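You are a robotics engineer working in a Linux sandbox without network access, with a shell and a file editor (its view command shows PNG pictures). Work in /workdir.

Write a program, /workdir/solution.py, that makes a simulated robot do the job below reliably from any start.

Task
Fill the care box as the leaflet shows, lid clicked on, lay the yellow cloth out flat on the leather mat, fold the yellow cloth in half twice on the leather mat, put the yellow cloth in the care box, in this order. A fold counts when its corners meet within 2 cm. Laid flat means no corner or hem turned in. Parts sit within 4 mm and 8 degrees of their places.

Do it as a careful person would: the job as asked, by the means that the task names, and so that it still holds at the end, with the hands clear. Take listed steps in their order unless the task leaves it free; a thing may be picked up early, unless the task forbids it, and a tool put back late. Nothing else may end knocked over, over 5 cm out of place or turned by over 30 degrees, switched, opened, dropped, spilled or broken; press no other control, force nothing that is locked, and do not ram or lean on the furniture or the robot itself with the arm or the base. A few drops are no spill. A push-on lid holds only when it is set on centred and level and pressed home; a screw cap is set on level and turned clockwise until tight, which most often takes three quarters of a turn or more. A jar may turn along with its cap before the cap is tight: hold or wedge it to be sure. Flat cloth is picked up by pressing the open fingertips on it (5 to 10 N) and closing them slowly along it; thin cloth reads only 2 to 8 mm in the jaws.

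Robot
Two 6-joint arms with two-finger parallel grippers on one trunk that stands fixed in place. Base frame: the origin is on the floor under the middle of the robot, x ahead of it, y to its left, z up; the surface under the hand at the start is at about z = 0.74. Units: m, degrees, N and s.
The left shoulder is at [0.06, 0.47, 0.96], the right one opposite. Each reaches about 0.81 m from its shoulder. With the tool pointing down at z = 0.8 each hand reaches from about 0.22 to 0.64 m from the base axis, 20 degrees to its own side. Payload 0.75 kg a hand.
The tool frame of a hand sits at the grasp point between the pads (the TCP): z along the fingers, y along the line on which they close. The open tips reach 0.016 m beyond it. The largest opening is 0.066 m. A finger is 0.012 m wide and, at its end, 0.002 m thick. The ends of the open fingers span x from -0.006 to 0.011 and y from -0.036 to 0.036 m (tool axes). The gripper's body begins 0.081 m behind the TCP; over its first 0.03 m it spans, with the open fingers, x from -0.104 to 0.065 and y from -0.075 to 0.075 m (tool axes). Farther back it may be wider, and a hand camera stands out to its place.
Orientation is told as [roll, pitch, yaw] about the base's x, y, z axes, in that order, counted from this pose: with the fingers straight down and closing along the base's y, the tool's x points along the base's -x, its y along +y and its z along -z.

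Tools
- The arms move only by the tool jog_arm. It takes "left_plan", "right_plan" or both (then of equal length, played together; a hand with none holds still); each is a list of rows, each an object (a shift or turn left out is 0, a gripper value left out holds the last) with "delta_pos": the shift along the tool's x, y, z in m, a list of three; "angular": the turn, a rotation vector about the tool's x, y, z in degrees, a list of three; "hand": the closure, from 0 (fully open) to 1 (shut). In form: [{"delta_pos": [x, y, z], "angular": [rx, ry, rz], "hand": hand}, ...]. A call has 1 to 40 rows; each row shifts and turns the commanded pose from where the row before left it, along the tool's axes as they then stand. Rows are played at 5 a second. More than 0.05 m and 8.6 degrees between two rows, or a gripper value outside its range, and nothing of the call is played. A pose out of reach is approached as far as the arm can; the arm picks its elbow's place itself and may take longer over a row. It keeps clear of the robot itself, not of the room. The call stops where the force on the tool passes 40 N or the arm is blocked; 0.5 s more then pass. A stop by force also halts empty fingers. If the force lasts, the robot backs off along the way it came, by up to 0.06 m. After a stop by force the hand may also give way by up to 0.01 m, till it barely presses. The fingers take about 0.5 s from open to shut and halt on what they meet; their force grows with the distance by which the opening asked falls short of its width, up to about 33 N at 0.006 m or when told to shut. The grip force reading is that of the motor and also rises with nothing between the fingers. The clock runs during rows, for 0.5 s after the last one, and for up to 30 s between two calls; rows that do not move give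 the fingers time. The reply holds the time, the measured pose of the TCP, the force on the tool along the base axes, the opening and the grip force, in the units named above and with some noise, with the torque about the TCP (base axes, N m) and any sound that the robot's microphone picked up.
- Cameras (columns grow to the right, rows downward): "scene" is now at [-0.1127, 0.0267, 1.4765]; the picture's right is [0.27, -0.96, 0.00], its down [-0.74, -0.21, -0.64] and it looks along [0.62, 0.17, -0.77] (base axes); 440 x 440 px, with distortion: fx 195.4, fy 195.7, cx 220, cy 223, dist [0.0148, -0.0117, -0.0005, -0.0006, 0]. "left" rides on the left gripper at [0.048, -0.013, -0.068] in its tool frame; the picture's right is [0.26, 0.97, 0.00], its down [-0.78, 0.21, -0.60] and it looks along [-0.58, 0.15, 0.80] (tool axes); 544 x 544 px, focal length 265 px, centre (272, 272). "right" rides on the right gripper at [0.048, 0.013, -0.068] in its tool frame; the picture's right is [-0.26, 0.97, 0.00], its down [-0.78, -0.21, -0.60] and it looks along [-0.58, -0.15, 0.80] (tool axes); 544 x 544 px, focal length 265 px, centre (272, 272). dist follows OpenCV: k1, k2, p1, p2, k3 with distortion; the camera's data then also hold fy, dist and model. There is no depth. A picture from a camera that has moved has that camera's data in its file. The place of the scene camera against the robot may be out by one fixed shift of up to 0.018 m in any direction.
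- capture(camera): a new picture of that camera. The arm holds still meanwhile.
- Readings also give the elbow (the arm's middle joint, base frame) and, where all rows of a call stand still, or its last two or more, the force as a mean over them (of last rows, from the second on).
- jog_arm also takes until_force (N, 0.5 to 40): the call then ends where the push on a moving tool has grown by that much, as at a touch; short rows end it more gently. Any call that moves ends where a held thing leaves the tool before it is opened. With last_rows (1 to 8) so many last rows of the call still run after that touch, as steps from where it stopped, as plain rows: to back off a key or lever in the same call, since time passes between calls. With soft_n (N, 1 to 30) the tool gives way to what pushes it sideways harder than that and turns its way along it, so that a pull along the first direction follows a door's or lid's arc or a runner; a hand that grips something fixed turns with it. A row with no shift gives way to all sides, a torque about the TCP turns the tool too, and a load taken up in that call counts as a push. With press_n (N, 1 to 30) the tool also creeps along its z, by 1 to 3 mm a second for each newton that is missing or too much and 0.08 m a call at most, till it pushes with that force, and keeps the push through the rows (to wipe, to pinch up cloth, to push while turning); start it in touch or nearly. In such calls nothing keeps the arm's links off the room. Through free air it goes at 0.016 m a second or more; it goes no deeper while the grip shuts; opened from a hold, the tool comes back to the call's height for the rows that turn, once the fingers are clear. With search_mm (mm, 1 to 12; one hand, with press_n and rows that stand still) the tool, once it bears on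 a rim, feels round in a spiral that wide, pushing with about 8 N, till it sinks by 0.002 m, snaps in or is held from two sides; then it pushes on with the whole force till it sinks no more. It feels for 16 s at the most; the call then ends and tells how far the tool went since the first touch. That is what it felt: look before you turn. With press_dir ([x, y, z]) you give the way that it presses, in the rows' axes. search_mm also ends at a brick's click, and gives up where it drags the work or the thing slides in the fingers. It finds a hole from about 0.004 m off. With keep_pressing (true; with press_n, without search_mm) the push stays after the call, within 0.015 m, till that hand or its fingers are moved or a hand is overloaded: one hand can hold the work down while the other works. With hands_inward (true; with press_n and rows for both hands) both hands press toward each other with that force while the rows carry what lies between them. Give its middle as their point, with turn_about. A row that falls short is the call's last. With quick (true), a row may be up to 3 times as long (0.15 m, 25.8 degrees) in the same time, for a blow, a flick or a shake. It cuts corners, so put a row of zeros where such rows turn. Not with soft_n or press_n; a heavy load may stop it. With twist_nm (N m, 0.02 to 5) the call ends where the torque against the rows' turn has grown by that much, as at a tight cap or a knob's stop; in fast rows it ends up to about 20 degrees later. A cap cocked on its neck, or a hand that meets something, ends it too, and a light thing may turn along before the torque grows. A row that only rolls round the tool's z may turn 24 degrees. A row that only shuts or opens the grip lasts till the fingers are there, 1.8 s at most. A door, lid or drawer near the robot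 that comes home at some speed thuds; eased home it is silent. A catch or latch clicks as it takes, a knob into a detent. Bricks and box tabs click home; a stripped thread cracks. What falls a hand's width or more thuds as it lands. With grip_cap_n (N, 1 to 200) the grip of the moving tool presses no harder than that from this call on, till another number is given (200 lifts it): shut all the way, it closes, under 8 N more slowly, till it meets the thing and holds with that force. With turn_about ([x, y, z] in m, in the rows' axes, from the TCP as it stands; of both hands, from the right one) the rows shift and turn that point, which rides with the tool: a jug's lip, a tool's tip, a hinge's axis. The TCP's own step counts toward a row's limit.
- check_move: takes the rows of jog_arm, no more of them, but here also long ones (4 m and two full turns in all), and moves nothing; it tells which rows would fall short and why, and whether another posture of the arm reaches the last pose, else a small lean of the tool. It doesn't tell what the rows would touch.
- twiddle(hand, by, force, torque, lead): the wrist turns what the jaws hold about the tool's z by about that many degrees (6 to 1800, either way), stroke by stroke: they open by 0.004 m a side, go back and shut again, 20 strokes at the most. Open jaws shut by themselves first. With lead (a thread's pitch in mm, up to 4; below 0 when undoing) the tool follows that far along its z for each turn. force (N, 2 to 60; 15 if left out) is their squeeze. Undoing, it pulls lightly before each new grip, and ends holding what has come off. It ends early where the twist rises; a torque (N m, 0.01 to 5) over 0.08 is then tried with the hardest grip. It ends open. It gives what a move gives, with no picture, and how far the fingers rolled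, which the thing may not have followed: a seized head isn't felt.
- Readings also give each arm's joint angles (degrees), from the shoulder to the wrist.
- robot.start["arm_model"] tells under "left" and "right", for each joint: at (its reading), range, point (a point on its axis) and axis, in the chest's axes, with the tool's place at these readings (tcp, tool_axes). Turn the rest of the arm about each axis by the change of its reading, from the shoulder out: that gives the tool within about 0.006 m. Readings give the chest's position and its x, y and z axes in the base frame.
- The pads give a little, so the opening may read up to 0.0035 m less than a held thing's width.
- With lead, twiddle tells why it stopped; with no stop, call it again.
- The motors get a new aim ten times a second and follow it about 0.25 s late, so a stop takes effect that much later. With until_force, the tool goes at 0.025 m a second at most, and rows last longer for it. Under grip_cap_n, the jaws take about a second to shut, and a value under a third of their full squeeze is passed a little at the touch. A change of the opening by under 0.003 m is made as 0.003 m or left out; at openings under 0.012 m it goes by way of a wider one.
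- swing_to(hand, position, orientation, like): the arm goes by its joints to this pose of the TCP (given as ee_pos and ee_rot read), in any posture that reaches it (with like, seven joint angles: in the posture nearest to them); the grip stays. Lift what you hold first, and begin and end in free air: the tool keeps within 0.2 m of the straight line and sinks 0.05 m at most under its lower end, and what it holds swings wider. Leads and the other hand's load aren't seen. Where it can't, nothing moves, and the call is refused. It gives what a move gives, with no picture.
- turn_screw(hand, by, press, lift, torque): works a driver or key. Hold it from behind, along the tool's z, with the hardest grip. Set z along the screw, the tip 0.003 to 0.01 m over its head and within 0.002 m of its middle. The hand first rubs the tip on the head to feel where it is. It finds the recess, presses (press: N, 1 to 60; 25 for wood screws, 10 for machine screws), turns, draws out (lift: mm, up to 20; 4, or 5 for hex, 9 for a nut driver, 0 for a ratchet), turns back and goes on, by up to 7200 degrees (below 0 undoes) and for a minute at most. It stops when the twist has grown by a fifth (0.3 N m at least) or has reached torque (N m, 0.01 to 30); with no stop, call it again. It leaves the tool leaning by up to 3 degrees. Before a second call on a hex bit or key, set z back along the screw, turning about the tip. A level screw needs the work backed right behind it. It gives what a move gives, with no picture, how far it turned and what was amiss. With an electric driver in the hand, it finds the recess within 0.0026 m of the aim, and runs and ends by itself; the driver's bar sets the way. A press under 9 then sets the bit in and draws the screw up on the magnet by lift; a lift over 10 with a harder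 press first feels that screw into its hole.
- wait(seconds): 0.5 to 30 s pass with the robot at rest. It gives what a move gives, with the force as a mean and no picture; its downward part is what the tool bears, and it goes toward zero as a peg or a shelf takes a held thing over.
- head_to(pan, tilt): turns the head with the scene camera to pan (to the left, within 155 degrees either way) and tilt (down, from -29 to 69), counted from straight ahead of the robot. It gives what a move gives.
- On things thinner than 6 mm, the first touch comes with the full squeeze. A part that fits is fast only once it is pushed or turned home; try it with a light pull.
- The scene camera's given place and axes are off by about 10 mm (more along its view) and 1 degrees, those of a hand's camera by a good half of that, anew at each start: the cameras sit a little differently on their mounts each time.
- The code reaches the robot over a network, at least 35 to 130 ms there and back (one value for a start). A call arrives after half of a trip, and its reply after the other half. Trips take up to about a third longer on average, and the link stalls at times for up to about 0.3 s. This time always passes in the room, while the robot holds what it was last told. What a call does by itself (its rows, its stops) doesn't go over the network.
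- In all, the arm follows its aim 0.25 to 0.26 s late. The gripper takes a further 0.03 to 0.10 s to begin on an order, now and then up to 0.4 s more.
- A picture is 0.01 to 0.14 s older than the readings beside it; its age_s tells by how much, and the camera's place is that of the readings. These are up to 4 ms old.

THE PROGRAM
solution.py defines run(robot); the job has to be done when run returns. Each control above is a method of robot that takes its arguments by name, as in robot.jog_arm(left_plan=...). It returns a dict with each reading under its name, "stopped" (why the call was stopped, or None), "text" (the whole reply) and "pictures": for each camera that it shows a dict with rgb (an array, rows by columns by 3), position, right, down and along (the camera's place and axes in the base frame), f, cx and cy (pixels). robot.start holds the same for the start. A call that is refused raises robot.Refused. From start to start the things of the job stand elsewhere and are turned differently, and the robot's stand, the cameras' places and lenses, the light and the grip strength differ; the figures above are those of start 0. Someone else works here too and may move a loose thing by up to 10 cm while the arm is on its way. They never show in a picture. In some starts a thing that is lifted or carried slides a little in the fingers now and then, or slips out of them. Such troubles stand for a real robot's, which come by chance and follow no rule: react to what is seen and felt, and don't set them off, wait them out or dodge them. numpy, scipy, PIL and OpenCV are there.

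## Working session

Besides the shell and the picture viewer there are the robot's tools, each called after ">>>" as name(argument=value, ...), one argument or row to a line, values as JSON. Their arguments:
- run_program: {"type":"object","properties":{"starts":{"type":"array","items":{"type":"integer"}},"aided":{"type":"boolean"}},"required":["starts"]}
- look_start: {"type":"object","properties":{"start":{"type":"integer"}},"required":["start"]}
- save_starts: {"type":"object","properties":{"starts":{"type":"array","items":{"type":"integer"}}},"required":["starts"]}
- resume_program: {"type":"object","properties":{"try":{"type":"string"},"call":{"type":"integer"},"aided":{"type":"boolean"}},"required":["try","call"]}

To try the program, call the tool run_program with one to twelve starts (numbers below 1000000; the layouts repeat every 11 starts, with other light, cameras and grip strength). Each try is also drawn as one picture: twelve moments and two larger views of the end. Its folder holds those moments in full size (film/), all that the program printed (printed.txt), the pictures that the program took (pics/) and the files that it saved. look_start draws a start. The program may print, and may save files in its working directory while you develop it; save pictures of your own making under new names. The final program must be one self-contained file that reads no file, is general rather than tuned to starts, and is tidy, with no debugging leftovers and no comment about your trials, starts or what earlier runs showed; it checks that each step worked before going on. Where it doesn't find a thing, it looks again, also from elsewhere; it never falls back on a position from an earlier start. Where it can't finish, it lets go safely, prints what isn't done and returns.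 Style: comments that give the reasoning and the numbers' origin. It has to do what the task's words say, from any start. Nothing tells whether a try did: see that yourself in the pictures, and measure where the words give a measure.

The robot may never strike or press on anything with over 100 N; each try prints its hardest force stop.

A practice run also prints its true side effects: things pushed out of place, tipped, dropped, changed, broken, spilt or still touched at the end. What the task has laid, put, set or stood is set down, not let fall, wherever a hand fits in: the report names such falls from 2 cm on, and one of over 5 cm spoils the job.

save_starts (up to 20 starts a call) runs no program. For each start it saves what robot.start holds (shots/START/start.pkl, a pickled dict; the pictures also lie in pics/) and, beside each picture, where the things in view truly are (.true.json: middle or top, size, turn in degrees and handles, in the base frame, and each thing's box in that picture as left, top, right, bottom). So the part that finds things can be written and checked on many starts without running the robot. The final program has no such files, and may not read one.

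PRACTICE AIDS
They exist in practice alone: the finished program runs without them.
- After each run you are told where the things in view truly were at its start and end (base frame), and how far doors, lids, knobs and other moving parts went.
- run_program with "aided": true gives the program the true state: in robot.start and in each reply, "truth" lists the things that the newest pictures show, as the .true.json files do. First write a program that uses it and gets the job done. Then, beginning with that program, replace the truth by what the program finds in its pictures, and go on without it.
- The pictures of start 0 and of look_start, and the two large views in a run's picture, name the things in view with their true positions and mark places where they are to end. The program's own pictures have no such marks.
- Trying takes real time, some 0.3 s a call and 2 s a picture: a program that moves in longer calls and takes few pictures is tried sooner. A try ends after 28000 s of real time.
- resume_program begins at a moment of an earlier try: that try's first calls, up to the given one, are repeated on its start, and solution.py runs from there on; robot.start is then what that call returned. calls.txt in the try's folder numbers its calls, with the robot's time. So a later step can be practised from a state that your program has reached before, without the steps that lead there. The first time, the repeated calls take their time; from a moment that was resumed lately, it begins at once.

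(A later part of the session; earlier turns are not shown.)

```bash
cd /workdir && wc -l src/*.py dev/*.py && cat src/a_geometry.py src/b_motion.py
```

```text
    99 src/a_geometry.py
   273 src/b_motion.py
   257 src/c_vision.py
    85 src/d_things.py
   169 src/d_tparts.py
   114 src/e_survey.py
   150 src/f_eyes.py
    70 src/g_cloth_vision.py
   347 src/h_kit.py
    63 dev/base.py
    13 dev/boxgeo.py
   182 dev/ex.py
    46 dev/fing.py
    73 dev/fit1.py
    46 dev/fit2.py
    19 dev/fit3.py
    14 dev/ik2.py
   120 dev/kin.py
    32 dev/lib.py
    12 dev/mont.py
    14 dev/ortho.py
    16 dev/ov.py
     6 dev/pm.py
    18 dev/pv.py
    19 dev/sag.py
    13 dev/t_c.py
    23 dev/t_cal.py
    33 dev/t_cal2.py
    38 dev/t_cal3.py
     9 dev/t_f.py
    11 dev/t_i.py
    11 dev/t_id.py
    70 dev/t_items.py
     7 dev/t_k.py
     7 dev/t_kit.py
     5 dev/t_l.py
    10 dev/t_o.py
    19 dev/t_p.py
    19 dev/t_q.py
    15 dev/t_r.py
    19 dev/t_s.py
    10 dev/t_x.py
     9 dev/t_z.py
  2585 total
import copy
import itertools

import cv2
import numpy as np
from scipy import ndimage
from scipy.optimize import least_squares
from scipy.spatial.transform import Rotation

# ----------------------------------------------------------------------------
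# Geometry helpers.  Lengths are metres, angles degrees unless a name says rad.
# ----------------------------------------------------------------------------
UP = np.array([0.0, 0.0, 1.0])
FINGERS_DOWN = np.diag([-1.0, 1.0, -1.0])      # tool axes at roll, pitch, yaw = 0
HANDS = ("left", "right")
TIP = 0.016                                    # fingertips beyond the TCP
PAD = np.array([0.004, 0.0, TIP])              # the middle between the fingertips, in tool axes
MAX_OPEN = 0.066


class Trouble(Exception):
    """A step cannot be finished."""


class Miss(Exception):
    """One attempt at a step went wrong; the step is begun again."""


def rot(vec_rad):
    """Rotation matrix of a rotation vector."""
    x, y, z = vec_rad
    angle = np.sqrt(x * x + y * y + z * z)
    if angle < 1e-12:
        return np.eye(3)
    k = np.array([[0, -z, y], [z, 0, -x], [-y, x, 0]]) / angle
    return np.eye(3) + np.sin(angle) * k + (1 - np.cos(angle)) * k @ k


def rot_vec(matrix):
    return Rotation.from_matrix(matrix).as_rotvec()


def about_z(deg):
    c, s = np.cos(np.radians(deg)), np.sin(np.radians(deg))
    return np.array([[c, -s, 0], [s, c, 0], [0, 0, 1.0]])


def about_y(deg):
    c, s = np.cos(np.radians(deg)), np.sin(np.radians(deg))
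    return np.array([[c, 0, s], [0, 1.0, 0], [-s, 0, c]])


def heading(deg):
    """Level unit vector."""
    return about_z(deg)[:, 0]


def bearing(vec):
    return np.degrees(np.arctan2(vec[1], vec[0]))


def wrap(deg, period=360.0):
    return (deg + period / 2) % period - period / 2


def norm(vec):
    return float(np.linalg.norm(vec))


def unit(vec):
    return np.asarray(vec, float) / max(norm(vec), 1e-12)


def at_height(point, z):
    return np.array([point[0], point[1], z])


def attitude(yaw, tilt=0.0, toward=0.0):
    """Tool axes: turned by yaw, then leant so that the fingers point `toward`."""
    return about_z(toward) @ about_y(-tilt) @ about_z(yaw - toward) @ FINGERS_DOWN


def attitude_parts(axes):
    """The inverse of attitude()."""
    tilt = np.degrees(np.arccos(np.clip(-axes[2, 2], -1, 1)))
    toward = bearing(axes[:, 2])
    upright = about_z(toward) @ about_y(tilt) @ about_z(-toward) @ axes
    return bearing(-upright[:, 0]), tilt, toward


def at_tips(point, axes):
    """The pose that has its fingertips at a point."""
    return np.asarray(point, float) - axes @ PAD, axes


def raised(pose, by):
    return pose[0] + by * UP, pose[1]


# ----------------------------------------------------------------------------
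# Arms
# ----------------------------------------------------------------------------
CLEAR_Z = 0.86       # the TCP, and a part that it holds, pass over all that lies about
PARKED = {"left": np.array([0.33, 0.47, 1.08]), "right": np.array([0.33, -0.42, 1.08])}


class Arm:
    """Closed-form model of one arm, and its true pose against the read one.

    The link sizes are those of robot.start["arm_model"].  The true joint angles
    differ from the read ones by an offset each, and the fingers sit a little off
    the TCP; `offsets` holds these nine numbers, which are fitted to pictures.
    """

    UPPER, UPPER_SKEW = np.hypot(0.06, 0.3), np.degrees(np.arctan2(0.06, 0.3))
    FORE, HAND = 0.3, 0.2
    REACH = 0.588        # shoulder to wrist; straight is 0.606, where the arm is limp

    def __init__(self, side, start):
        self.side = side
        self.sign = -1.0 if side == "left" else 1.0      # the arms mirror each other
        self.shoulder = np.add(start["arm_model"][side]["point"][1], start["chest position"]).round(3)
        self.offsets = np.zeros(9)

    def forward(self, q):
        base = about_z(self.sign * q[0])
        fore = base @ about_y(q[1] + q[2])
        axes = fore @ about_z(self.sign * q[3]) @ about_y(q[4]) @ about_z(self.sign * q[5])
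        elbow = self.shoulder + self.UPPER * (base @ about_y(q[1] + self.UPPER_SKEW))[:, 2]
        return elbow + self.FORE * fore[:, 2] + self.HAND * axes[:, 2], axes

    def stretch(self, pos, axes):
        """Distance from the shoulder to the wrist."""
        return norm(pos - self.HAND * axes[:, 2] - self.shoulder)

    def inverse(self, pos, axes):
        """Joint angles with the elbow up and the wrist bent down."""
        wrist = pos - self.HAND * axes[:, 2] - self.shoulder
        a, b = self.UPPER, self.FORE
        bend = np.arccos(np.clip((wrist @ wrist - a * a - b * b) / (2 * a * b), -1, 1))
        upper = np.degrees(np.arctan2(np.hypot(wrist[0], wrist[1]), wrist[2])
                           - np.arctan2(b * np.sin(bend), a + b * np.cos(bend)))
        bend = np.degrees(bend)
        m = (about_z(bearing(wrist)) @ about_y(upper + bend)).T @ axes
        return np.array([self.sign * bearing(wrist), upper - self.UPPER_SKEW, bend + self.UPPER_SKEW,
                         self.sign * bearing(m[:, 2]), np.degrees(np.arccos(np.clip(m[2, 2], -1, 1))),
                         self.sign * bearing([-m[2, 0], m[2, 1]])])

    def shifted(self, pos, axes, by):
        """The pose after each joint has turned `by` further."""
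        q = self.inverse(pos, axes)
        (p0, a0), (p1, a1) = self.forward(q), self.forward(q + by)
        return pos + p1 - p0, a1 @ a0.T @ axes

    def true_pose(self, pos, axes):
        pos, axes = self.shifted(pos, axes, self.offsets[:6])
        return pos + axes @ self.offsets[6:], axes

    def read_pose(self, pos, axes):
        return self.shifted(pos - axes @ self.offsets[6:], axes, -self.offsets[:6])

    def outward(self, pos):
        """Bearing of a place from the shoulder."""
        return bearing(np.asarray(pos)[:2] - self.shoulder[:2])

    def reaches(self, pos, axes):
        """Within reach, with some degrees to spare at each wrist joint."""
        q = self.inverse(pos, axes)
        return (0.2 < self.stretch(pos, axes) <= self.REACH and 15 < q[4] < 120
                and abs(q[3]) < 70 and abs(q[5]) < 168)

    def leaning(self, tip, yaw, level=False, least=0.0, most=70.0):
        """The most upright tool axes that bring the fingertips to `tip`.

        With `level` the hand leans about its closing line only, so that both
        fingertips are equally high.
        """
        toward = self.outward(tip)
        if level:
            toward = yaw if abs(wrap(yaw - toward)) <= 90 else yaw + 180
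        for tilt in np.arange(least, most + 0.1, 1.0):
            axes = attitude(yaw, tilt, toward)
            if self.stretch(tip - TIP * axes[:, 2], axes) <= self.REACH:
                break
        return axes


class Body:
    """Moves the hands between true poses.

    jog_arm takes steps from the commanded pose, so that pose is tracked here.
    Each joint's command leads the way it goes by its friction (`lead`, -1 to 1),
    and carries a `trim` for what the readings show to be left over.
    """

    def __init__(self, robot):
        self.robot = robot
        self.state, self.heard = robot.start, ""
        self.arms = {h: Arm(h, robot.start) for h in HANDS}
        self.command, self.aim, self.trim, self.lead, self.angles = {}, {}, {}, {}, {}
        for hand in HANDS:
            self.resync(hand)

    def reading(self, hand):
        turn = Rotation.from_euler("xyz", self.state[hand + "_ee_rot"], degrees=True)
        return np.array(self.state[hand + "_ee_pos"]), turn.as_matrix() @ FINGERS_DOWN

    def pose(self, hand):
        return self.arms[hand].true_pose(*self.reading(hand))

    def fingertips(self, hand):
        pos, axes = self.pose(hand)
        return pos + TIP * axes[:, 2]

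    def width(self, hand):
        return self.state[hand + "_width"]

    def resync(self, hand):
        """After a stop or a press the command stands about where the tool does."""
        self.command[hand] = self.reading(hand)
        self.aim[hand] = self.pose(hand)
        self.angles[hand] = self.arms[hand].inverse(*self.reading(hand))
        self.trim[hand], self.lead[hand] = np.zeros(6), np.zeros(6)

    def line(self, hand, start, goal, step, turn=7.0, count=None):
        """Poses along a straight line; the roll goes the way the wrist can turn."""
        arm, ends = self.arms[hand], []
        for pos, axes in (start, goal):
            yaw, tilt, toward = attitude_parts(axes)
            out = arm.outward(pos - arm.HAND * axes[:, 2])
            ends.append(np.r_[pos, out + wrap(yaw - out), tilt * heading(toward)[:2]])
        gap = ends[1] - ends[0]
        count = count or int(np.ceil(max(norm(gap[:3]) / step, norm(gap[3:]) / turn, 1)))
        points = [ends[0] + gap * k / count for k in range(1, count + 1)]
        return [(v[:3], attitude(v[3], norm(v[4:]), bearing(v[4:]))) for v in points]

    def rows(self, hand, poses):
        """jog_arm rows for true poses; advances the tracked command."""
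        arm, trim, rows = self.arms[hand], self.trim[hand], []
        for pos, axes in poses:
            self.aim[hand] = (pos, axes)
            pos, axes = arm.read_pose(pos, axes)
            angles = arm.inverse(pos, axes) + trim
            self.lead[hand] = np.clip(self.lead[hand] + wrap(angles - self.angles[hand]) / 0.2, -1, 1)
            self.angles[hand] = angles
            # The shoulder's friction and sag grow with the load, so with the reach.
            out = norm((pos - arm.shoulder)[:2])
            friction = np.array([0.08, 0.1 + 1.1 * out, 0.2, 0.15, 0.15, 0.05])
            sag = np.array([0, max(2.4 * out - 0.55, 0), 0, 0, 0, 0])
            pos, axes = arm.shifted(pos, axes, trim + self.lead[hand] * friction - sag)
            beyond = arm.stretch(pos, axes) - 0.600      # a command out of reach would be lost
            if beyond > 0:
                pos = pos - beyond * unit(pos - arm.HAND * axes[:, 2] - arm.shoulder)
            last_pos, last_axes = self.command[hand]
            shift, turn = last_axes.T @ (pos - last_pos), rot_vec(last_axes.T @ axes)
            shift *= min(1.0, 0.049 / max(norm(shift), 1e-9))         # a row's limits
            turn *= min(1.0, np.radians(8.4) / max(norm(turn), 1e-9))
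            self.command[hand] = (last_pos + last_axes @ shift, last_axes @ rot(turn))
            rows.append({"delta_pos": shift.tolist(), "angular": np.degrees(turn).tolist()})
        return rows

    def play(self, plans, **options):
        """Plays rows for one or both hands.  Returns why it was stopped, if it was."""
        count = max(len(rows) for rows in plans.values())
        for first in range(0, count, 40):
            size = min(40, count - first)
            call = {h + "_plan": (rows[first:first + size] + [{}] * size)[:size] for h, rows in plans.items()}
            self.state = self.robot.jog_arm(**call, **options)
            self.heard += self.state.get("heard") or ""
            if self.state["stopped"]:
                break
        for hand in plans:
            lost = norm(self.command[hand][0] - self.reading(hand)[0]) > 0.04
            if self.state["stopped"] or "press_n" in options or lost:
                self.resync(hand)
        return self.state["stopped"]

    def move(self, hand, *way, step=0.04, opening=None, **options):
        """Moves one hand through (position, axes) way points."""
        poses = []
        for pos, axes in way:
            start = poses[-1] if poses else self.aim[hand]
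            poses += self.line(hand, start, (np.asarray(pos, float), axes), step)
        rows = self.rows(hand, poses)
        if opening is not None:
            rows[0]["hand"] = 1 - opening / MAX_OPEN
        return self.play({hand: rows}, **options)

    def shift(self, hand, by, **options):
        pos, axes = self.aim[hand]
        return self.move(hand, (pos + by, axes), **options)

    def move_both(self, *way, step=0.03, **options):
        """Moves both hands in step through {hand: (position, axes)} way points."""
        poses, last = {h: [] for h in HANDS}, dict(self.aim)
        for goal in way:
            goal = {h: (np.asarray(goal[h][0], float), goal[h][1]) for h in HANDS}
            count = max(len(self.line(h, last[h], goal[h], step)) for h in HANDS)
            for hand in HANDS:
                poses[hand] += self.line(hand, last[hand], goal[hand], step, count=count)
            last = goal
        return self.play({h: self.rows(h, poses[h]) for h in HANDS}, **options)

    def settle(self, *hands, within=0.0015, tries=4):
        """Trims the command until the hands are read at their aims."""
        for _ in range(tries):
            plans = {}
            for hand in hands:
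                arm, (pos, axes), (now, now_axes) = self.arms[hand], self.aim[hand], self.pose(hand)
                if norm(pos - now) > within or norm(rot_vec(axes @ now_axes.T)) > 7 * within:
                    miss = wrap(arm.inverse(pos, axes) - arm.inverse(now, now_axes))
                    self.trim[hand] = np.clip(self.trim[hand] + 0.8 * miss, -4, 4)
                    plans[hand] = self.rows(hand, [self.aim[hand]])
            if not plans:
                return
            self.play(plans)

    def set_opening(self, hands, opening, rows=1, **options):
        plans = {}
        for hand in hands:
            widths = np.linspace(self.width(hand), opening, rows + 1)[1:]
            plans[hand] = [{"hand": float(np.clip(1 - w / MAX_OPEN, 0, 1))} for w in widths]
        return self.play(plans, **options)

    def shut(self, hand, force):
        """Closes the fingers and returns the width of what they meet."""
        self.play({hand: [{"hand": 1.0}]}, grip_cap_n=force)
        self.play({hand: [{}]})
        return self.width(hand)

    def press(self, hand, force, rows, **options):
        """Plays rows while the hand presses straight down."""
        down = self.pose(hand)[1].T @ -UP
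        return self.play({hand: rows}, press_n=force, press_dir=down.tolist(), **options)

    def lower(self, hand, pose, above=0.004, within=0.001):
        """Comes down to a pose, squaring up the hand a little above it."""
        stopped = self.move(hand, raised(pose, above), step=0.02)
        self.settle(hand, within=within)
        return stopped or self.move(hand, pose, step=0.006)

    def back_off(self, *hands):
        """Lets go without flinging anything, and rises clear."""
        for hand in hands:
            self.set_opening([hand], min(self.width(hand) + 0.014, MAX_OPEN))
            if self.aim[hand][0][2] < CLEAR_Z - 0.01:
                self.move(hand, (at_height(self.aim[hand][0], CLEAR_Z), self.aim[hand][1]), step=0.02)
        self.set_opening(hands, MAX_OPEN, grip_cap_n=200)

    def travel(self, hand, pos, axes, **options):
        """Goes to a pose by way of a height that clears everything on the table."""
        (now, now_axes), way = self.aim[hand], []
        if norm((pos - now)[:2]) > 0.03 or norm(rot_vec(now_axes.T @ axes)) > 0.3:
            if now[2] < CLEAR_Z - 0.01:
                way.append((at_height(now, CLEAR_Z), now_axes))
            if pos[2] < CLEAR_Z - 0.01:
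                way.append((at_height(pos, CLEAR_Z), axes))
        return self.move(hand, *way, (pos, axes), **options)

    def park(self, *hands):
        """Takes the hands out of the scene camera's view of the table."""
        plans = {}
        for hand in hands or HANDS:
            (now, now_axes), goal = self.aim[hand], (PARKED[hand], attitude(0))
            if norm(now - goal[0]) > 0.03:
                above = (at_height(now, max(now[2], CLEAR_Z + 0.04)), now_axes)
                plans[hand] = self.rows(hand, self.line(hand, self.aim[hand], above, 0.04)
                                        + self.line(hand, above, goal, 0.045))
        if plans:
            self.play(plans)
```

```bash
cd /workdir && cat src/c_vision.py src/d_things.py src/d_tparts.py
```

```text
# ----------------------------------------------------------------------------
# Pictures
# ----------------------------------------------------------------------------
def soft(x):
    """A smooth step from 0 to 1 around x = 0."""
    return 0.5 + 0.5 * np.tanh(0.5 * x)


def sample(image, pixels):
    """Image values at an (n, m, 2) or (n, 2) array of pixel positions; 0 outside."""
    grid = np.clip(pixels, -9, 9999).astype(np.float32)
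    if grid.ndim == 2:
        return cv2.remap(image, grid[None], None, cv2.INTER_LINEAR)[0]
    return cv2.remap(image, grid, None, cv2.INTER_LINEAR)


def picture_pose(picture):
    u, _, vt = np.linalg.svd(np.stack([picture["right"], picture["down"], picture["along"]], 1))
    return np.array(picture["position"], float), u @ vt


class Camera:
    """What is learnt about one camera: its mounting error and its colour cast."""

    def __init__(self, picture, arm=None, tool=None):
        self.arm = arm
        self.error = np.zeros(6)            # turn (rad) and shift; in tool axes for a hand camera
        self.grey = None                    # the bare table's two colour ratios and brightness
        self.fingers = None                 # the pixels that a hand's open fingers hide
        if arm:
            pos, axes = picture_pose(picture)
            self.mount = tool[1].T @ (pos - tool[0]), tool[1].T @ axes

    def in_tool(self):
        return self.mount[0] + self.error[3:], rot(self.error[:3]) @ self.mount[1]


class View:
    """One picture, with its geometry and with soft masks of what its pixels show."""

    def __init__(self, picture, camera):
        self.camera, self.picture = camera, picture
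        self.rgb = picture["rgb"].astype(np.float32)
        self.told = picture_pose(picture)
        if camera.arm:                      # the tool's read pose at the moment of the picture
            axes = self.told[1] @ camera.mount[1].T
            self.told = self.told[0] - axes @ camera.mount[0], axes
        smooth = cv2.GaussianBlur(self.rgb, (0, 0), 0.8)
        logs = np.log(smooth + 4)
        # Colour is judged by log(R/G) and log(G/B), which shade hardly changes.
        self.raw = logs[..., 0] - logs[..., 1], logs[..., 1] - logs[..., 2], smooth.mean(2)
        self.locate()
        self.masks = {}

    def locate(self):
        """Places the camera by the calibration as it now stands."""
        camera = self.camera
        if camera.arm:
            self.tool = camera.arm.true_pose(*self.told)
            pos, axes = camera.in_tool()
            self.pos, self.axes = self.tool[0] + self.tool[1] @ pos, self.tool[1] @ axes
        else:
            self.pos, self.axes = self.told[0] + camera.error[3:], rot(camera.error[:3]) @ self.told[1]

    def pixels(self, local):
        """Pixel positions of points given in the camera's axes."""
        p = self.picture
        depth = np.maximum(local[..., 2], 1e-3)
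        x, y = local[..., 0] / depth, local[..., 1] / depth
        if p.get("dist") is not None:
            k1, k2, p1, p2, k3 = p["dist"]
            r2 = np.minimum(x * x + y * y, 3.0)
            gain = 1 + r2 * (k1 + r2 * (k2 + r2 * k3))
            x, y = (x * gain + 2 * p1 * x * y + p2 * (r2 + 2 * x * x),
                    y * gain + 2 * p2 * x * y + p1 * (r2 + 2 * y * y))
        # The given centre counts from the picture's corner, arrays from a pixel's middle.
        return np.stack([p["f"] * x + p["cx"] - 0.5, p.get("fy", p["f"]) * y + p["cy"] - 0.5], -1)

    def project(self, points):
        return self.pixels((points - self.pos) @ self.axes)

    def inside(self, pixels, margin=3):
        height, width = self.rgb.shape[:2]
        return ((pixels >= margin) & (pixels < np.array([width, height]) - margin)).all(-1)

    def flatten(self, image, area, z):
        """The image as seen from straight above, for things at height z."""
        return sample(image, self.project(area.points(z)))

    def shows(self, area, z):
        """1 where the area is in the picture and not behind the open fingers."""
        hidden = self.camera.fingers
        return self.flatten(np.ones(self.rgb.shape[:2], np.float32) if hidden is None else 1 - hidden, area, z)

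    def edge_field(self, area=None, z=None):
        """Cosine and sine of twice the edges' direction, in the picture or on a level plane.

        Faint edges count as much as strong ones, down to the grain of about 0.01 a pixel.
        """
        logs = np.log(cv2.GaussianBlur(self.rgb, (0, 0), 0.8) + 10)
        if area is None:
            gy, gx = np.gradient(logs, axis=(0, 1))
        else:
            middle = at_height(area.low + area.cell * np.array(area.shape) / 2, z)
            cells = norm(middle - self.pos) / self.picture["f"] / area.cell
            gx, gy = (g * cells for g in np.gradient(self.flatten(logs, area, z), axis=(0, 1)))
        power = (gx * gx + gy * gy).sum(2) + 3 * 0.015 ** 2
        return np.float32((gx * gx - gy * gy).sum(2) / power), np.float32(2 * (gx * gy).sum(2) / power)

    def from_hand(self):
        """The same view in axes that ride with the hand: origin at the TCP, level if the hand is."""
        view, axes = copy.copy(self), self.tool[1] @ FINGERS_DOWN
        view.pos, view.axes = (self.pos - self.tool[0]) @ axes, axes.T @ self.axes
        return view

    def mask(self, name):
        """0 to 1 for each pixel.  The colours are measured against the bare table:

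                      log(R/G)  log(G/B)
            mat         0.33      0.18
            box         0.18      0.35
            cloth       0.22      0.9 and more (0.5 where it shines)
            brush       0.6       0.4
        """
        if name not in self.masks:
            red, yellow = self.raw[0] - self.camera.grey[0], self.raw[1] - self.camera.grey[1]
            light = self.raw[2] / self.camera.grey[2]
            rust = red - 0.5 * yellow
            lit = soft((light - 0.27) / 0.025)
            self.masks[name] = np.float32({
                "dark": lambda: 1 - soft((light - 0.33) / 0.025),
                "light": lambda: np.log(light + 0.05),
                "grey": lambda: soft((0.09 - abs(red)) / 0.02) * soft((0.13 - abs(yellow)) / 0.03)
                * soft((light - 0.42) / 0.03),
                "mat": lambda: lit * soft((rust - 0.12) / 0.025) * soft((red - 0.15) / 0.03),
                "wood": lambda: lit * soft((yellow - 0.19) / 0.03) * soft((0.75 - yellow) / 0.05)
                * soft((0.12 - rust) / 0.025),
                "cloth": lambda: soft((light - 0.17) / 0.02) * soft((yellow - red - 0.26) / 0.06),
                "reddish": lambda: soft((light - 0.1) / 0.02) * soft((rust - 0.1) / 0.025),
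                "any": lambda: np.ones_like(light),
                "brush": lambda: soft((light - 0.17) / 0.02) * soft((red - 0.46) / 0.03) * soft((rust - 0.2) / 0.03),
            }[name]())
        return self.masks[name]

    def across(self, points, tangents, outward):
        """Pixel positions of edge points, the edge's normals there, and which are in view."""
        at = self.project(points)
        along = self.project(points + 0.0005 * tangents) - at
        normals = along[:, ::-1] * [1, -1] / (np.linalg.norm(along, axis=1)[:, None] + 1e-9)
        normals *= np.sign(((self.project(points + 0.0005 * outward) - at) * normals).sum(1))[:, None]
        return at, normals, self.inside(at) & ((points - self.pos) @ self.axes[:, 2] > 0.02)

    def edge_search(self, at, normals, reach, inner, outer, image=None, sign=0):
        """Looks along each normal for the sharpest step from mask `inner` to mask `outer`.

        The step is one of colour, or with `sign` a rise (1) or fall (-1) of `image`.
        Returns where it is, and its strength (0 for none).
        """
        steps = np.arange(-reach - 4, reach + 4.01, 0.5)
        line = at[:, None] + steps[None, :, None] * normals[:, None]
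        k = np.arange(8, len(steps) - 8)
        a, b = sample(inner, line), sample(outer, line)
        fits = (a[:, k - 4] + a[:, k - 7]) * (b[:, k + 4] + b[:, k + 7]) / 4
        values = sample(self.rgb if image is None else image, line)
        rise = values[:, k + 1] - values[:, k - 1]
        rise = sign * rise if sign else np.linalg.norm(rise, axis=2)
        score = np.where(fits > 0.4, fits * rise, 0)
        best, rows = score.argmax(1), np.arange(len(at))
        strength = np.where((best > 0) & (best < len(k) - 1), np.maximum(score[rows, best], 0), 0)
        best = np.clip(best, 1, len(k) - 2)
        before, peak, after = (rise[rows, best + d] for d in (-1, 0, 1))
        between = np.clip(0.5 * (before - after) / np.minimum(before - 2 * peak + after, -1e-6), -1, 1)
        return at + (steps[k][best] + 0.5 * between)[:, None] * normals, strength


class Area:
    """A rectangle of the table as a pixel grid: rows run along x, columns along y."""

    def __init__(self, low, high, cell):
        self.low, self.cell = np.array(low[:2], float), cell
        self.shape = tuple(int(round((high[i] - low[i]) / cell)) + 1 for i in (0, 1))

    @classmethod
    def around(cls, point, radius, cell):
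        return cls(np.subtract(point[:2], radius), np.add(point[:2], radius), cell)

    def points(self, z):
        rows, cols = np.indices(self.shape)
        return np.stack([self.low[0] + rows * self.cell, self.low[1] + cols * self.cell, 0.0 * rows + z], -1)

    def place(self, row, col):
        return self.low + self.cell * np.stack([row, col], -1)

    def look_up(self, image, points):
        return sample(image, ((np.asarray(points)[..., :2] - self.low) / self.cell)[..., ::-1])

    def best_match(self, image, template, radius, yaws):
        """Score, place and yaw at which template(x, y) agrees best with the image."""
        half = int(np.ceil(radius / self.cell))
        x, y = (np.indices((2 * half + 1,) * 2) - half) * self.cell
        best = (-np.inf, None, None)
        for yaw in yaws:
            c, s = heading(yaw)[:2]
            kernel = template(c * x + s * y, c * y - s * x).astype(np.float32)
            score = cv2.filter2D(image, -1, kernel, borderType=cv2.BORDER_CONSTANT)
            row, col = np.unravel_index(score.argmax(), score.shape)
            if score[row, col] > best[0]:
                best = (float(score[row, col]), self.place(row, col), yaw)
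        return best


def block_template(length, width, margin):
    """Scores 1 for a filled rectangle with an empty margin."""
    def template(x, y):
        beyond = np.maximum(abs(x) - length / 2, abs(y) - width / 2)
        filled, rim = beyond <= 0, (beyond > 0.2 * margin) & (beyond <= margin)
        return filled / filled.sum() - 0.7 * rim / rim.sum()
    return template


def rectangle(centre, size, z, spacing):
    """Points on a rectangle's sides, with their outward normals."""
    points, normals = [], []
    for normal in np.array([[1, 0], [-1, 0], [0, 1], [0, -1]]):
        side = abs(normal[::-1])
        half = side @ size / 2 - 0.004
        for s in np.linspace(-half, half, int(2 * half / spacing) + 2):
            points.append([*(np.add(centre, normal * size / 2) + s * side), z])
            normals.append([*normal, 0])
    return np.array(points), np.array(normals, float)


def circle(centre, radius, z, count):
    angles = np.linspace(0, 2 * np.pi, count, endpoint=False)
    normals = np.stack([np.cos(angles), np.sin(angles), 0 * angles], 1)
    return at_height(centre, z) + radius * normals, normals


def solve(values, prior, spread, terms, scale, rounds=4):
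    """Robust Gauss-Newton fit.  Each term is (indices of the values it uses, residual function)."""
    values = np.array(values, float)
    for _ in range(rounds):
        matrix, pull = np.diag(1 / spread ** 2), (prior - values) / spread ** 2
        for used, residual in terms:
            now, slopes = residual(values), []
            for i in used:
                nudged = values.copy()
                nudged[i] += 1e-4 * spread[i]
                slopes.append((residual(nudged) - now) / (1e-4 * spread[i]))
            slopes = np.array(slopes)
            weighted = slopes / (1 + (now / scale) ** 2)
            matrix[np.ix_(used, used)] += weighted @ slopes.T
            pull[used] -= weighted @ now
        values += np.linalg.solve(matrix, pull)
    return values


# ----------------------------------------------------------------------------
# The things of the job.  Sizes were measured in close pictures.
# ----------------------------------------------------------------------------
TABLE_Z = 0.74                                 # as told; refined by the survey
MAT_SIZE, MAT_THICK = np.array([0.39, 0.365]), 0.002
BOX_SIZE, BOX_HEIGHT, BOX_FLOOR = np.array([0.216, 0.29]), 0.022, 0.004
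POCKET, POCKET_RADIUS = np.array([-0.0657, 0.105]), 0.0268       # in the box's own axes
SLOT, SLOT_SIZE = np.array([0.0435, 0.105]), np.array([0.1076, 0.0256])
TRAY, TRAY_SIZE = np.array([0.0, -0.037]), np.array([0.204, 0.204])

MAT_EDGES = rectangle((0, 0), MAT_SIZE, 0.0, 0.012)
BOX_EDGES = rectangle((0, 0), BOX_SIZE, 0.0, 0.01)
RECESS_EDGES = [np.concatenate(part) for part in zip(
    circle(POCKET, POCKET_RADIUS, 0.0, 32), rectangle(SLOT, SLOT_SIZE, 0.0, 0.008),
    rectangle(TRAY, TRAY_SIZE, 0.0, 0.014))]


def frame(values):
    """Place and axes from x, y, z, yaw and, if given, a small lean about x and y."""
    lean = rot(np.radians([values[4], values[5], 0])) if len(values) > 4 else np.eye(3)
    return np.array(values[:3]), lean @ about_z(values[3])


def placed(values, points):
    pos, axes = frame(values)
    points = np.asarray(points, float)
    if points.shape[-1] == 2:
        points = np.concatenate([points, 0 * points[..., :1]], -1)
    return pos + points @ axes.T


class Edges:
    """Edge points of a thing, in its own axes, and where a picture shows them."""

    def __init__(self, *parts):
        self.points, self.pixels, self.normals = (np.concatenate(p) for p in zip(*parts))

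    def misses(self, view, values):
        return ((view.project(placed(values, self.points)) - self.pixels) * self.normals).sum(1)


def trace(view, values, edges, reach, inner, outer, keep=None, least=1e-6, **step):
    """Finds level edges of a thing near where `values` puts them."""
    points, outward = placed(values, edges[0]), edges[1] @ frame(values)[1].T
    at, normals, seen = view.across(points, np.cross(UP, outward), outward)
    pixels, strength = view.edge_search(at, normals, reach, inner, outer, **step)
    seen &= strength > least
    if keep:                                    # by the side of the edge that the camera is on
        seen &= keep * ((view.pos - points) * outward).sum(1) > 0.002
    return edges[0][seen], pixels[seen], normals[seen]


def mat_edges(view, mat, reach):
    return Edges(trace(view, mat, MAT_EDGES, reach, view.mask("mat"), view.mask("grey")))


def box_edges(view, box, reach):
    """The box's far edges stand against the table; all others are bright top against shade."""
    wood, light = view.mask("wood"), view.mask("light")
    parts = [trace(view, box, BOX_EDGES, reach, wood, view.mask("grey") + view.mask("mat"), keep=-1)]
    if reach <= 8:
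        shade = dict(image=light, least=0.03)
        parts += [trace(view, box, BOX_EDGES, min(reach, 4), wood, wood, keep=1, sign=-1, **shade),
                  trace(view, box, RECESS_EDGES, reach, 1 - view.mask("grey"), wood, sign=1, **shade)]
    return Edges(*parts)


def finger_outline(opening):
    """Three straight edges of each finger as its camera sees them, in tool axes.

    Returns points, tangents, and directions out of the finger.  Fitted to
    pictures of both hands with many camera mountings.
    """
    points, tangents, outward = [], [], []
    for side in (1, -1):
        near, far = np.array([0.0088, opening / 2, TIP]), np.array([-0.0008, opening / 2, TIP])
        for start, way, spots, out in (
                (near, far - near, np.linspace(0.2, 0.8, 6), [0, -1, 1]),
                (far, [-0.361, 0.1, -1], np.linspace(0.003, 0.028, 10), [-1, -1, 0]),
                (near + [0, 0.0028, 0], [0.21, 0.403, -1], np.linspace(0.003, 0.02, 10), [1, 1, 1])):
            for s in spots:
                points.append((start + s * np.array(way)) * [1, side, 1])
                tangents.append(unit(way) * [1, side, 1])
                outward.append(unit(out) * [1, side, 1])
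    return np.array(points), np.array(tangents), np.array(outward)


def steps(reach, size):
    return np.arange(-reach, reach + 0.1 * size, size)


class Part:
    """A part of the kit.  Its place is the x, y, z of its top's middle, its yaw and its lean."""

    length = None

    def __init__(self, name, width, height, hold, steepest):
        self.name, self.width, self.height = name, width, height
        self.hold = hold                # the fingertips grip this far below the top
        self.steepest = steepest        # the lean at which the hand camera nears the table

    def top_match(self, view, area, z, yaws=(0,)):
        """For each yaw and each place of the area, how well the top's edge shows there (up to 1)."""
        fields = view.edge_field(area, z)
        half, scores = int(np.hypot(self.width, self.length or 0) / 2 / area.cell) + 3, []
        for yaw in yaws:
            points, normals = (v @ about_z(yaw).T for v in self.top())
            cells = tuple(np.round(points[:, :2] / area.cell).astype(int).T + half)
            twice, score = 2 * np.arctan2(normals[:, 1], normals[:, 0]), 0
            for field, weights in zip(fields, (np.cos(twice), np.sin(twice))):
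                kernel = np.zeros((2 * half + 1,) * 2, np.float32)
                np.add.at(kernel, cells, weights / len(weights))
                score = score + cv2.filter2D(field, -1, kernel, borderType=cv2.BORDER_CONSTANT)
            scores.append(score)
        return np.array(scores)

    def in_picture(self, view, place):
        """The outline's points in the part's own axes, and what View.across() tells of them."""
        pos, axes = frame(place)
        points, tangents, outward = self.outline((view.pos - pos) @ axes)
        return points, *view.across(pos + points @ axes.T, tangents @ axes.T, outward @ axes.T)

    def search(self, view, place, shifts, turns):
        """Tries all shifts (x, y, z) with all turns (yaw, lean, lean) on the picture's edges."""
        cos, sin = view.edge_field()
        inner, best = self.inner(view, place), (-1.0, place)
        shifts = np.array(list(itertools.product(*shifts)))
        for turn in itertools.product(*turns):
            turned = place + np.r_[0, 0, 0, turn]
            points, _, normals, _ = self.in_picture(view, turned)
            at = view.project(placed(turned, points) + shifts[:, None])
            twice = 2 * np.arctan2(normals[:, 1], normals[:, 0])
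            scores = ((sample(cos, at) * np.cos(twice) + sample(sin, at) * np.sin(twice))
                      * sample(inner, at - 3 * normals)).mean(1)
            if scores.max() > best[0]:
                best = scores.max(), turned + np.r_[shifts[scores.argmax()], 0, 0, 0]
        return best[1]

    def fit(self, view, place, prior, spread):
        """The place that agrees best with the edges nearby, and the share of the outline found there."""
        for reach in (4, 3, 2):
            points, at, normals, seen = self.in_picture(view, place)
            pixels, strength = view.edge_search(at, normals, reach, self.inner(view, place), view.mask("any"))
            found = seen & (strength > 2.5)
            edges = Edges((points[found], pixels[found], normals[found]))
            place = solve(place, np.array(prior, float), 3 * np.array(spread),
                          [(range(6), lambda values: edges.misses(view, values))], 0.3 * reach)
        return place, (abs(edges.misses(view, place)) < 1).sum() / max(seen.sum(), 0.7 * len(seen))

    def measure(self, view, near, radius, yaws=(0,)):
        """Finds the standing part within `radius` of a place, in a close picture."""
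        area = Area.around(near, radius + max(self.width, self.length or 0) / 2, 0.001)
        scores = self.top_match(view, area, near[2], yaws) + self.match(view, area, near[2])
        scores *= np.linalg.norm(area.points(near[2]) - near[:3], axis=2) < radius
        turn, row, col = np.unravel_index(scores.argmax(), scores.shape)
        prior = np.array([*area.place(row, col), near[2], yaws[turn], 0, 0])
        place = self.search(view, prior, [steps(0.012, 0.00075)] * 2 + [steps(0.002, 0.002)],
                            [steps(4, 2) if self.length else [0], [0], [0]])
        return self.fit(view, place, prior, (0.01, 0.01, 0.001, 5, 0.3, 0.3))

    def measure_held(self, view, expected):
        """The place against the hand.  Between the pads a part can only slide and swivel."""
        view, slides = view.from_hand(), steps(0.012, 0.0005)
        place = self.search(view, np.array(expected, float), [slides, steps(0.0005, 0.0005), slides[::3]],
                            [[0], [0], steps(15, 1.5)])
        return self.fit(view, place, expected, (0.01, 0.0005, 0.01, 0.3, 0.3, 10))


class Round(Part):
    """The tin, known by the black disc of polish, or its lid, known by its edges."""

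    def __init__(self, *sizes, disc, black):
        super().__init__(*sizes)
        self.disc, self.black = disc, black

    def top(self):
        return circle((0, 0), self.disc, 0.0, 90)

    def outline(self, eye):
        points, outward = self.top()
        if not self.black:              # the near side of the lid's lower edge
            low, _ = circle((0, 0), self.width / 2, -self.height, 90)
            near = ((eye - low) * outward).sum(1) > 0.1 * norm(eye)
            points, outward = np.r_[points, low[near]], np.r_[outward, outward[near]]
        return points, np.cross(UP, outward), outward

    def inner(self, view, place):
        if not self.black:
            return view.mask("any")
        disc = sample(view.mask("light"), view.project(placed(place, 0.6 * self.top()[0])))
        return np.float32(soft((np.percentile(disc, 70) + 0.3 - view.mask("light")) / 0.05))

    def match(self, view, area, z):
        """A round edge about a plain, colourless disc; the drip pans are as large, but not plain."""
        size = 2 * int((self.disc - 0.006) / area.cell) + 1
        kernel = np.float32(cv2.getStructuringElement(cv2.MORPH_ELLIPSE, (size, size)))
        light, yellow = (view.flatten(np.float32(image), area, z)
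                         for image in (view.mask("light"), view.raw[1] - view.camera.grey[1]))
        mean, square, yellow = (cv2.filter2D(image, -1, kernel / kernel.sum()) for image in (light, light ** 2, yellow))
        plain = np.exp(-np.sqrt(np.maximum(square - mean ** 2, 0)) / 0.3)
        shade = soft((-0.55 - mean if self.black else mean + 0.95) / 0.07)
        return plain * shade * soft((0.25 - abs(yellow)) / 0.04) * self.top_match(view, area, z)[0]

    def looks_right(self, view, place):
        """1 if the inside of the outline is as it should be, less if not."""
        return min(self.match(view, Area.around(place, 0.045, 0.001), place[2])[35:56, 35:56].max() / 0.35, 1) ** 2


class Brush(Part):
    """The brush, known by its red-brown back: a block with rounded edges."""

    length, rounding = 0.106, 0.003

    def __init__(self, *sizes, block, aside=0.0):
        super().__init__(*sizes)
        self.block = np.array([self.length, *block])
        self.middle = np.array([0, aside, -block[1] / 2])

    def top(self):
        return rectangle(self.middle[:2], self.block[:2] - 0.001, 0.0, 0.002)

    def outline(self, eye):
        """The block's silhouette runs along the edges between a face that is seen and one that is not."""
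        eye, half, rows = eye - self.middle, self.block / 2 - self.rounding, []
        for along, first, second in ((0, 1, 2), (1, 2, 0), (2, 0, 1)):
            for a, b in itertools.product((1, -1), repeat=2):
                if (a * eye[first] > half[first]) != (b * eye[second] > half[second]):
                    tangent, point = np.eye(3)[along], np.zeros(3)
                    point[[first, second]] = a * half[first], b * half[second]
                    normal = unit(np.cross(tangent, eye - point))
                    normal *= np.sign(normal @ point)
                    rows += [(self.middle + point + s * tangent + self.rounding * normal, tangent, normal)
                             for s in np.linspace(-half[along], half[along], 25 if along == 0 else 10)]
        return tuple(np.array(column) for column in zip(*rows))

    def inner(self, view, place):
        return view.mask("reddish")

    def match(self, view, area, z):
        return 2 * cv2.GaussianBlur(view.flatten(view.mask("brush"), area, z - 0.008), (0, 0), 0.02 / area.cell)

    def looks_right(self, view, place):
        """1 if black bristles, or the back in front of them, are seen where they should be."""
        offset = -2 * self.middle * [0, 1, 0] + [0, 0, -0.012] if self.middle[1] else [0, 0, -0.027]
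        tufts = placed(place, np.array(offset) * [1, 0.6, 1] + np.outer(steps(0.04, 0.004), [1, 0, 0]))
        black, red = (sample(view.mask(name), view.project(tufts)) for name in ("dark", "reddish"))
        return float(np.mean(black if self.middle[1] else np.maximum(black, red))) ** 0.5


# The tin and the brush stand 0.020 and 0.017 out of the box, so the fingers stay above it.
TIN = Round("tin", 0.052, 0.038, 0.014, 50, disc=0.024, black=True)
LID = Round("lid", 0.057, 0.011, 0.009, 40, disc=0.0277, black=False)
BRUSH = Brush("brush", 0.024, 0.035, 0.012, 50, block=(0.024, 0.017))
FALLEN_BRUSH = Brush("brush", 0.035, 0.024, 0.016, 45, block=(0.017, 0.024), aside=-0.009)   # bristles to its +y
```

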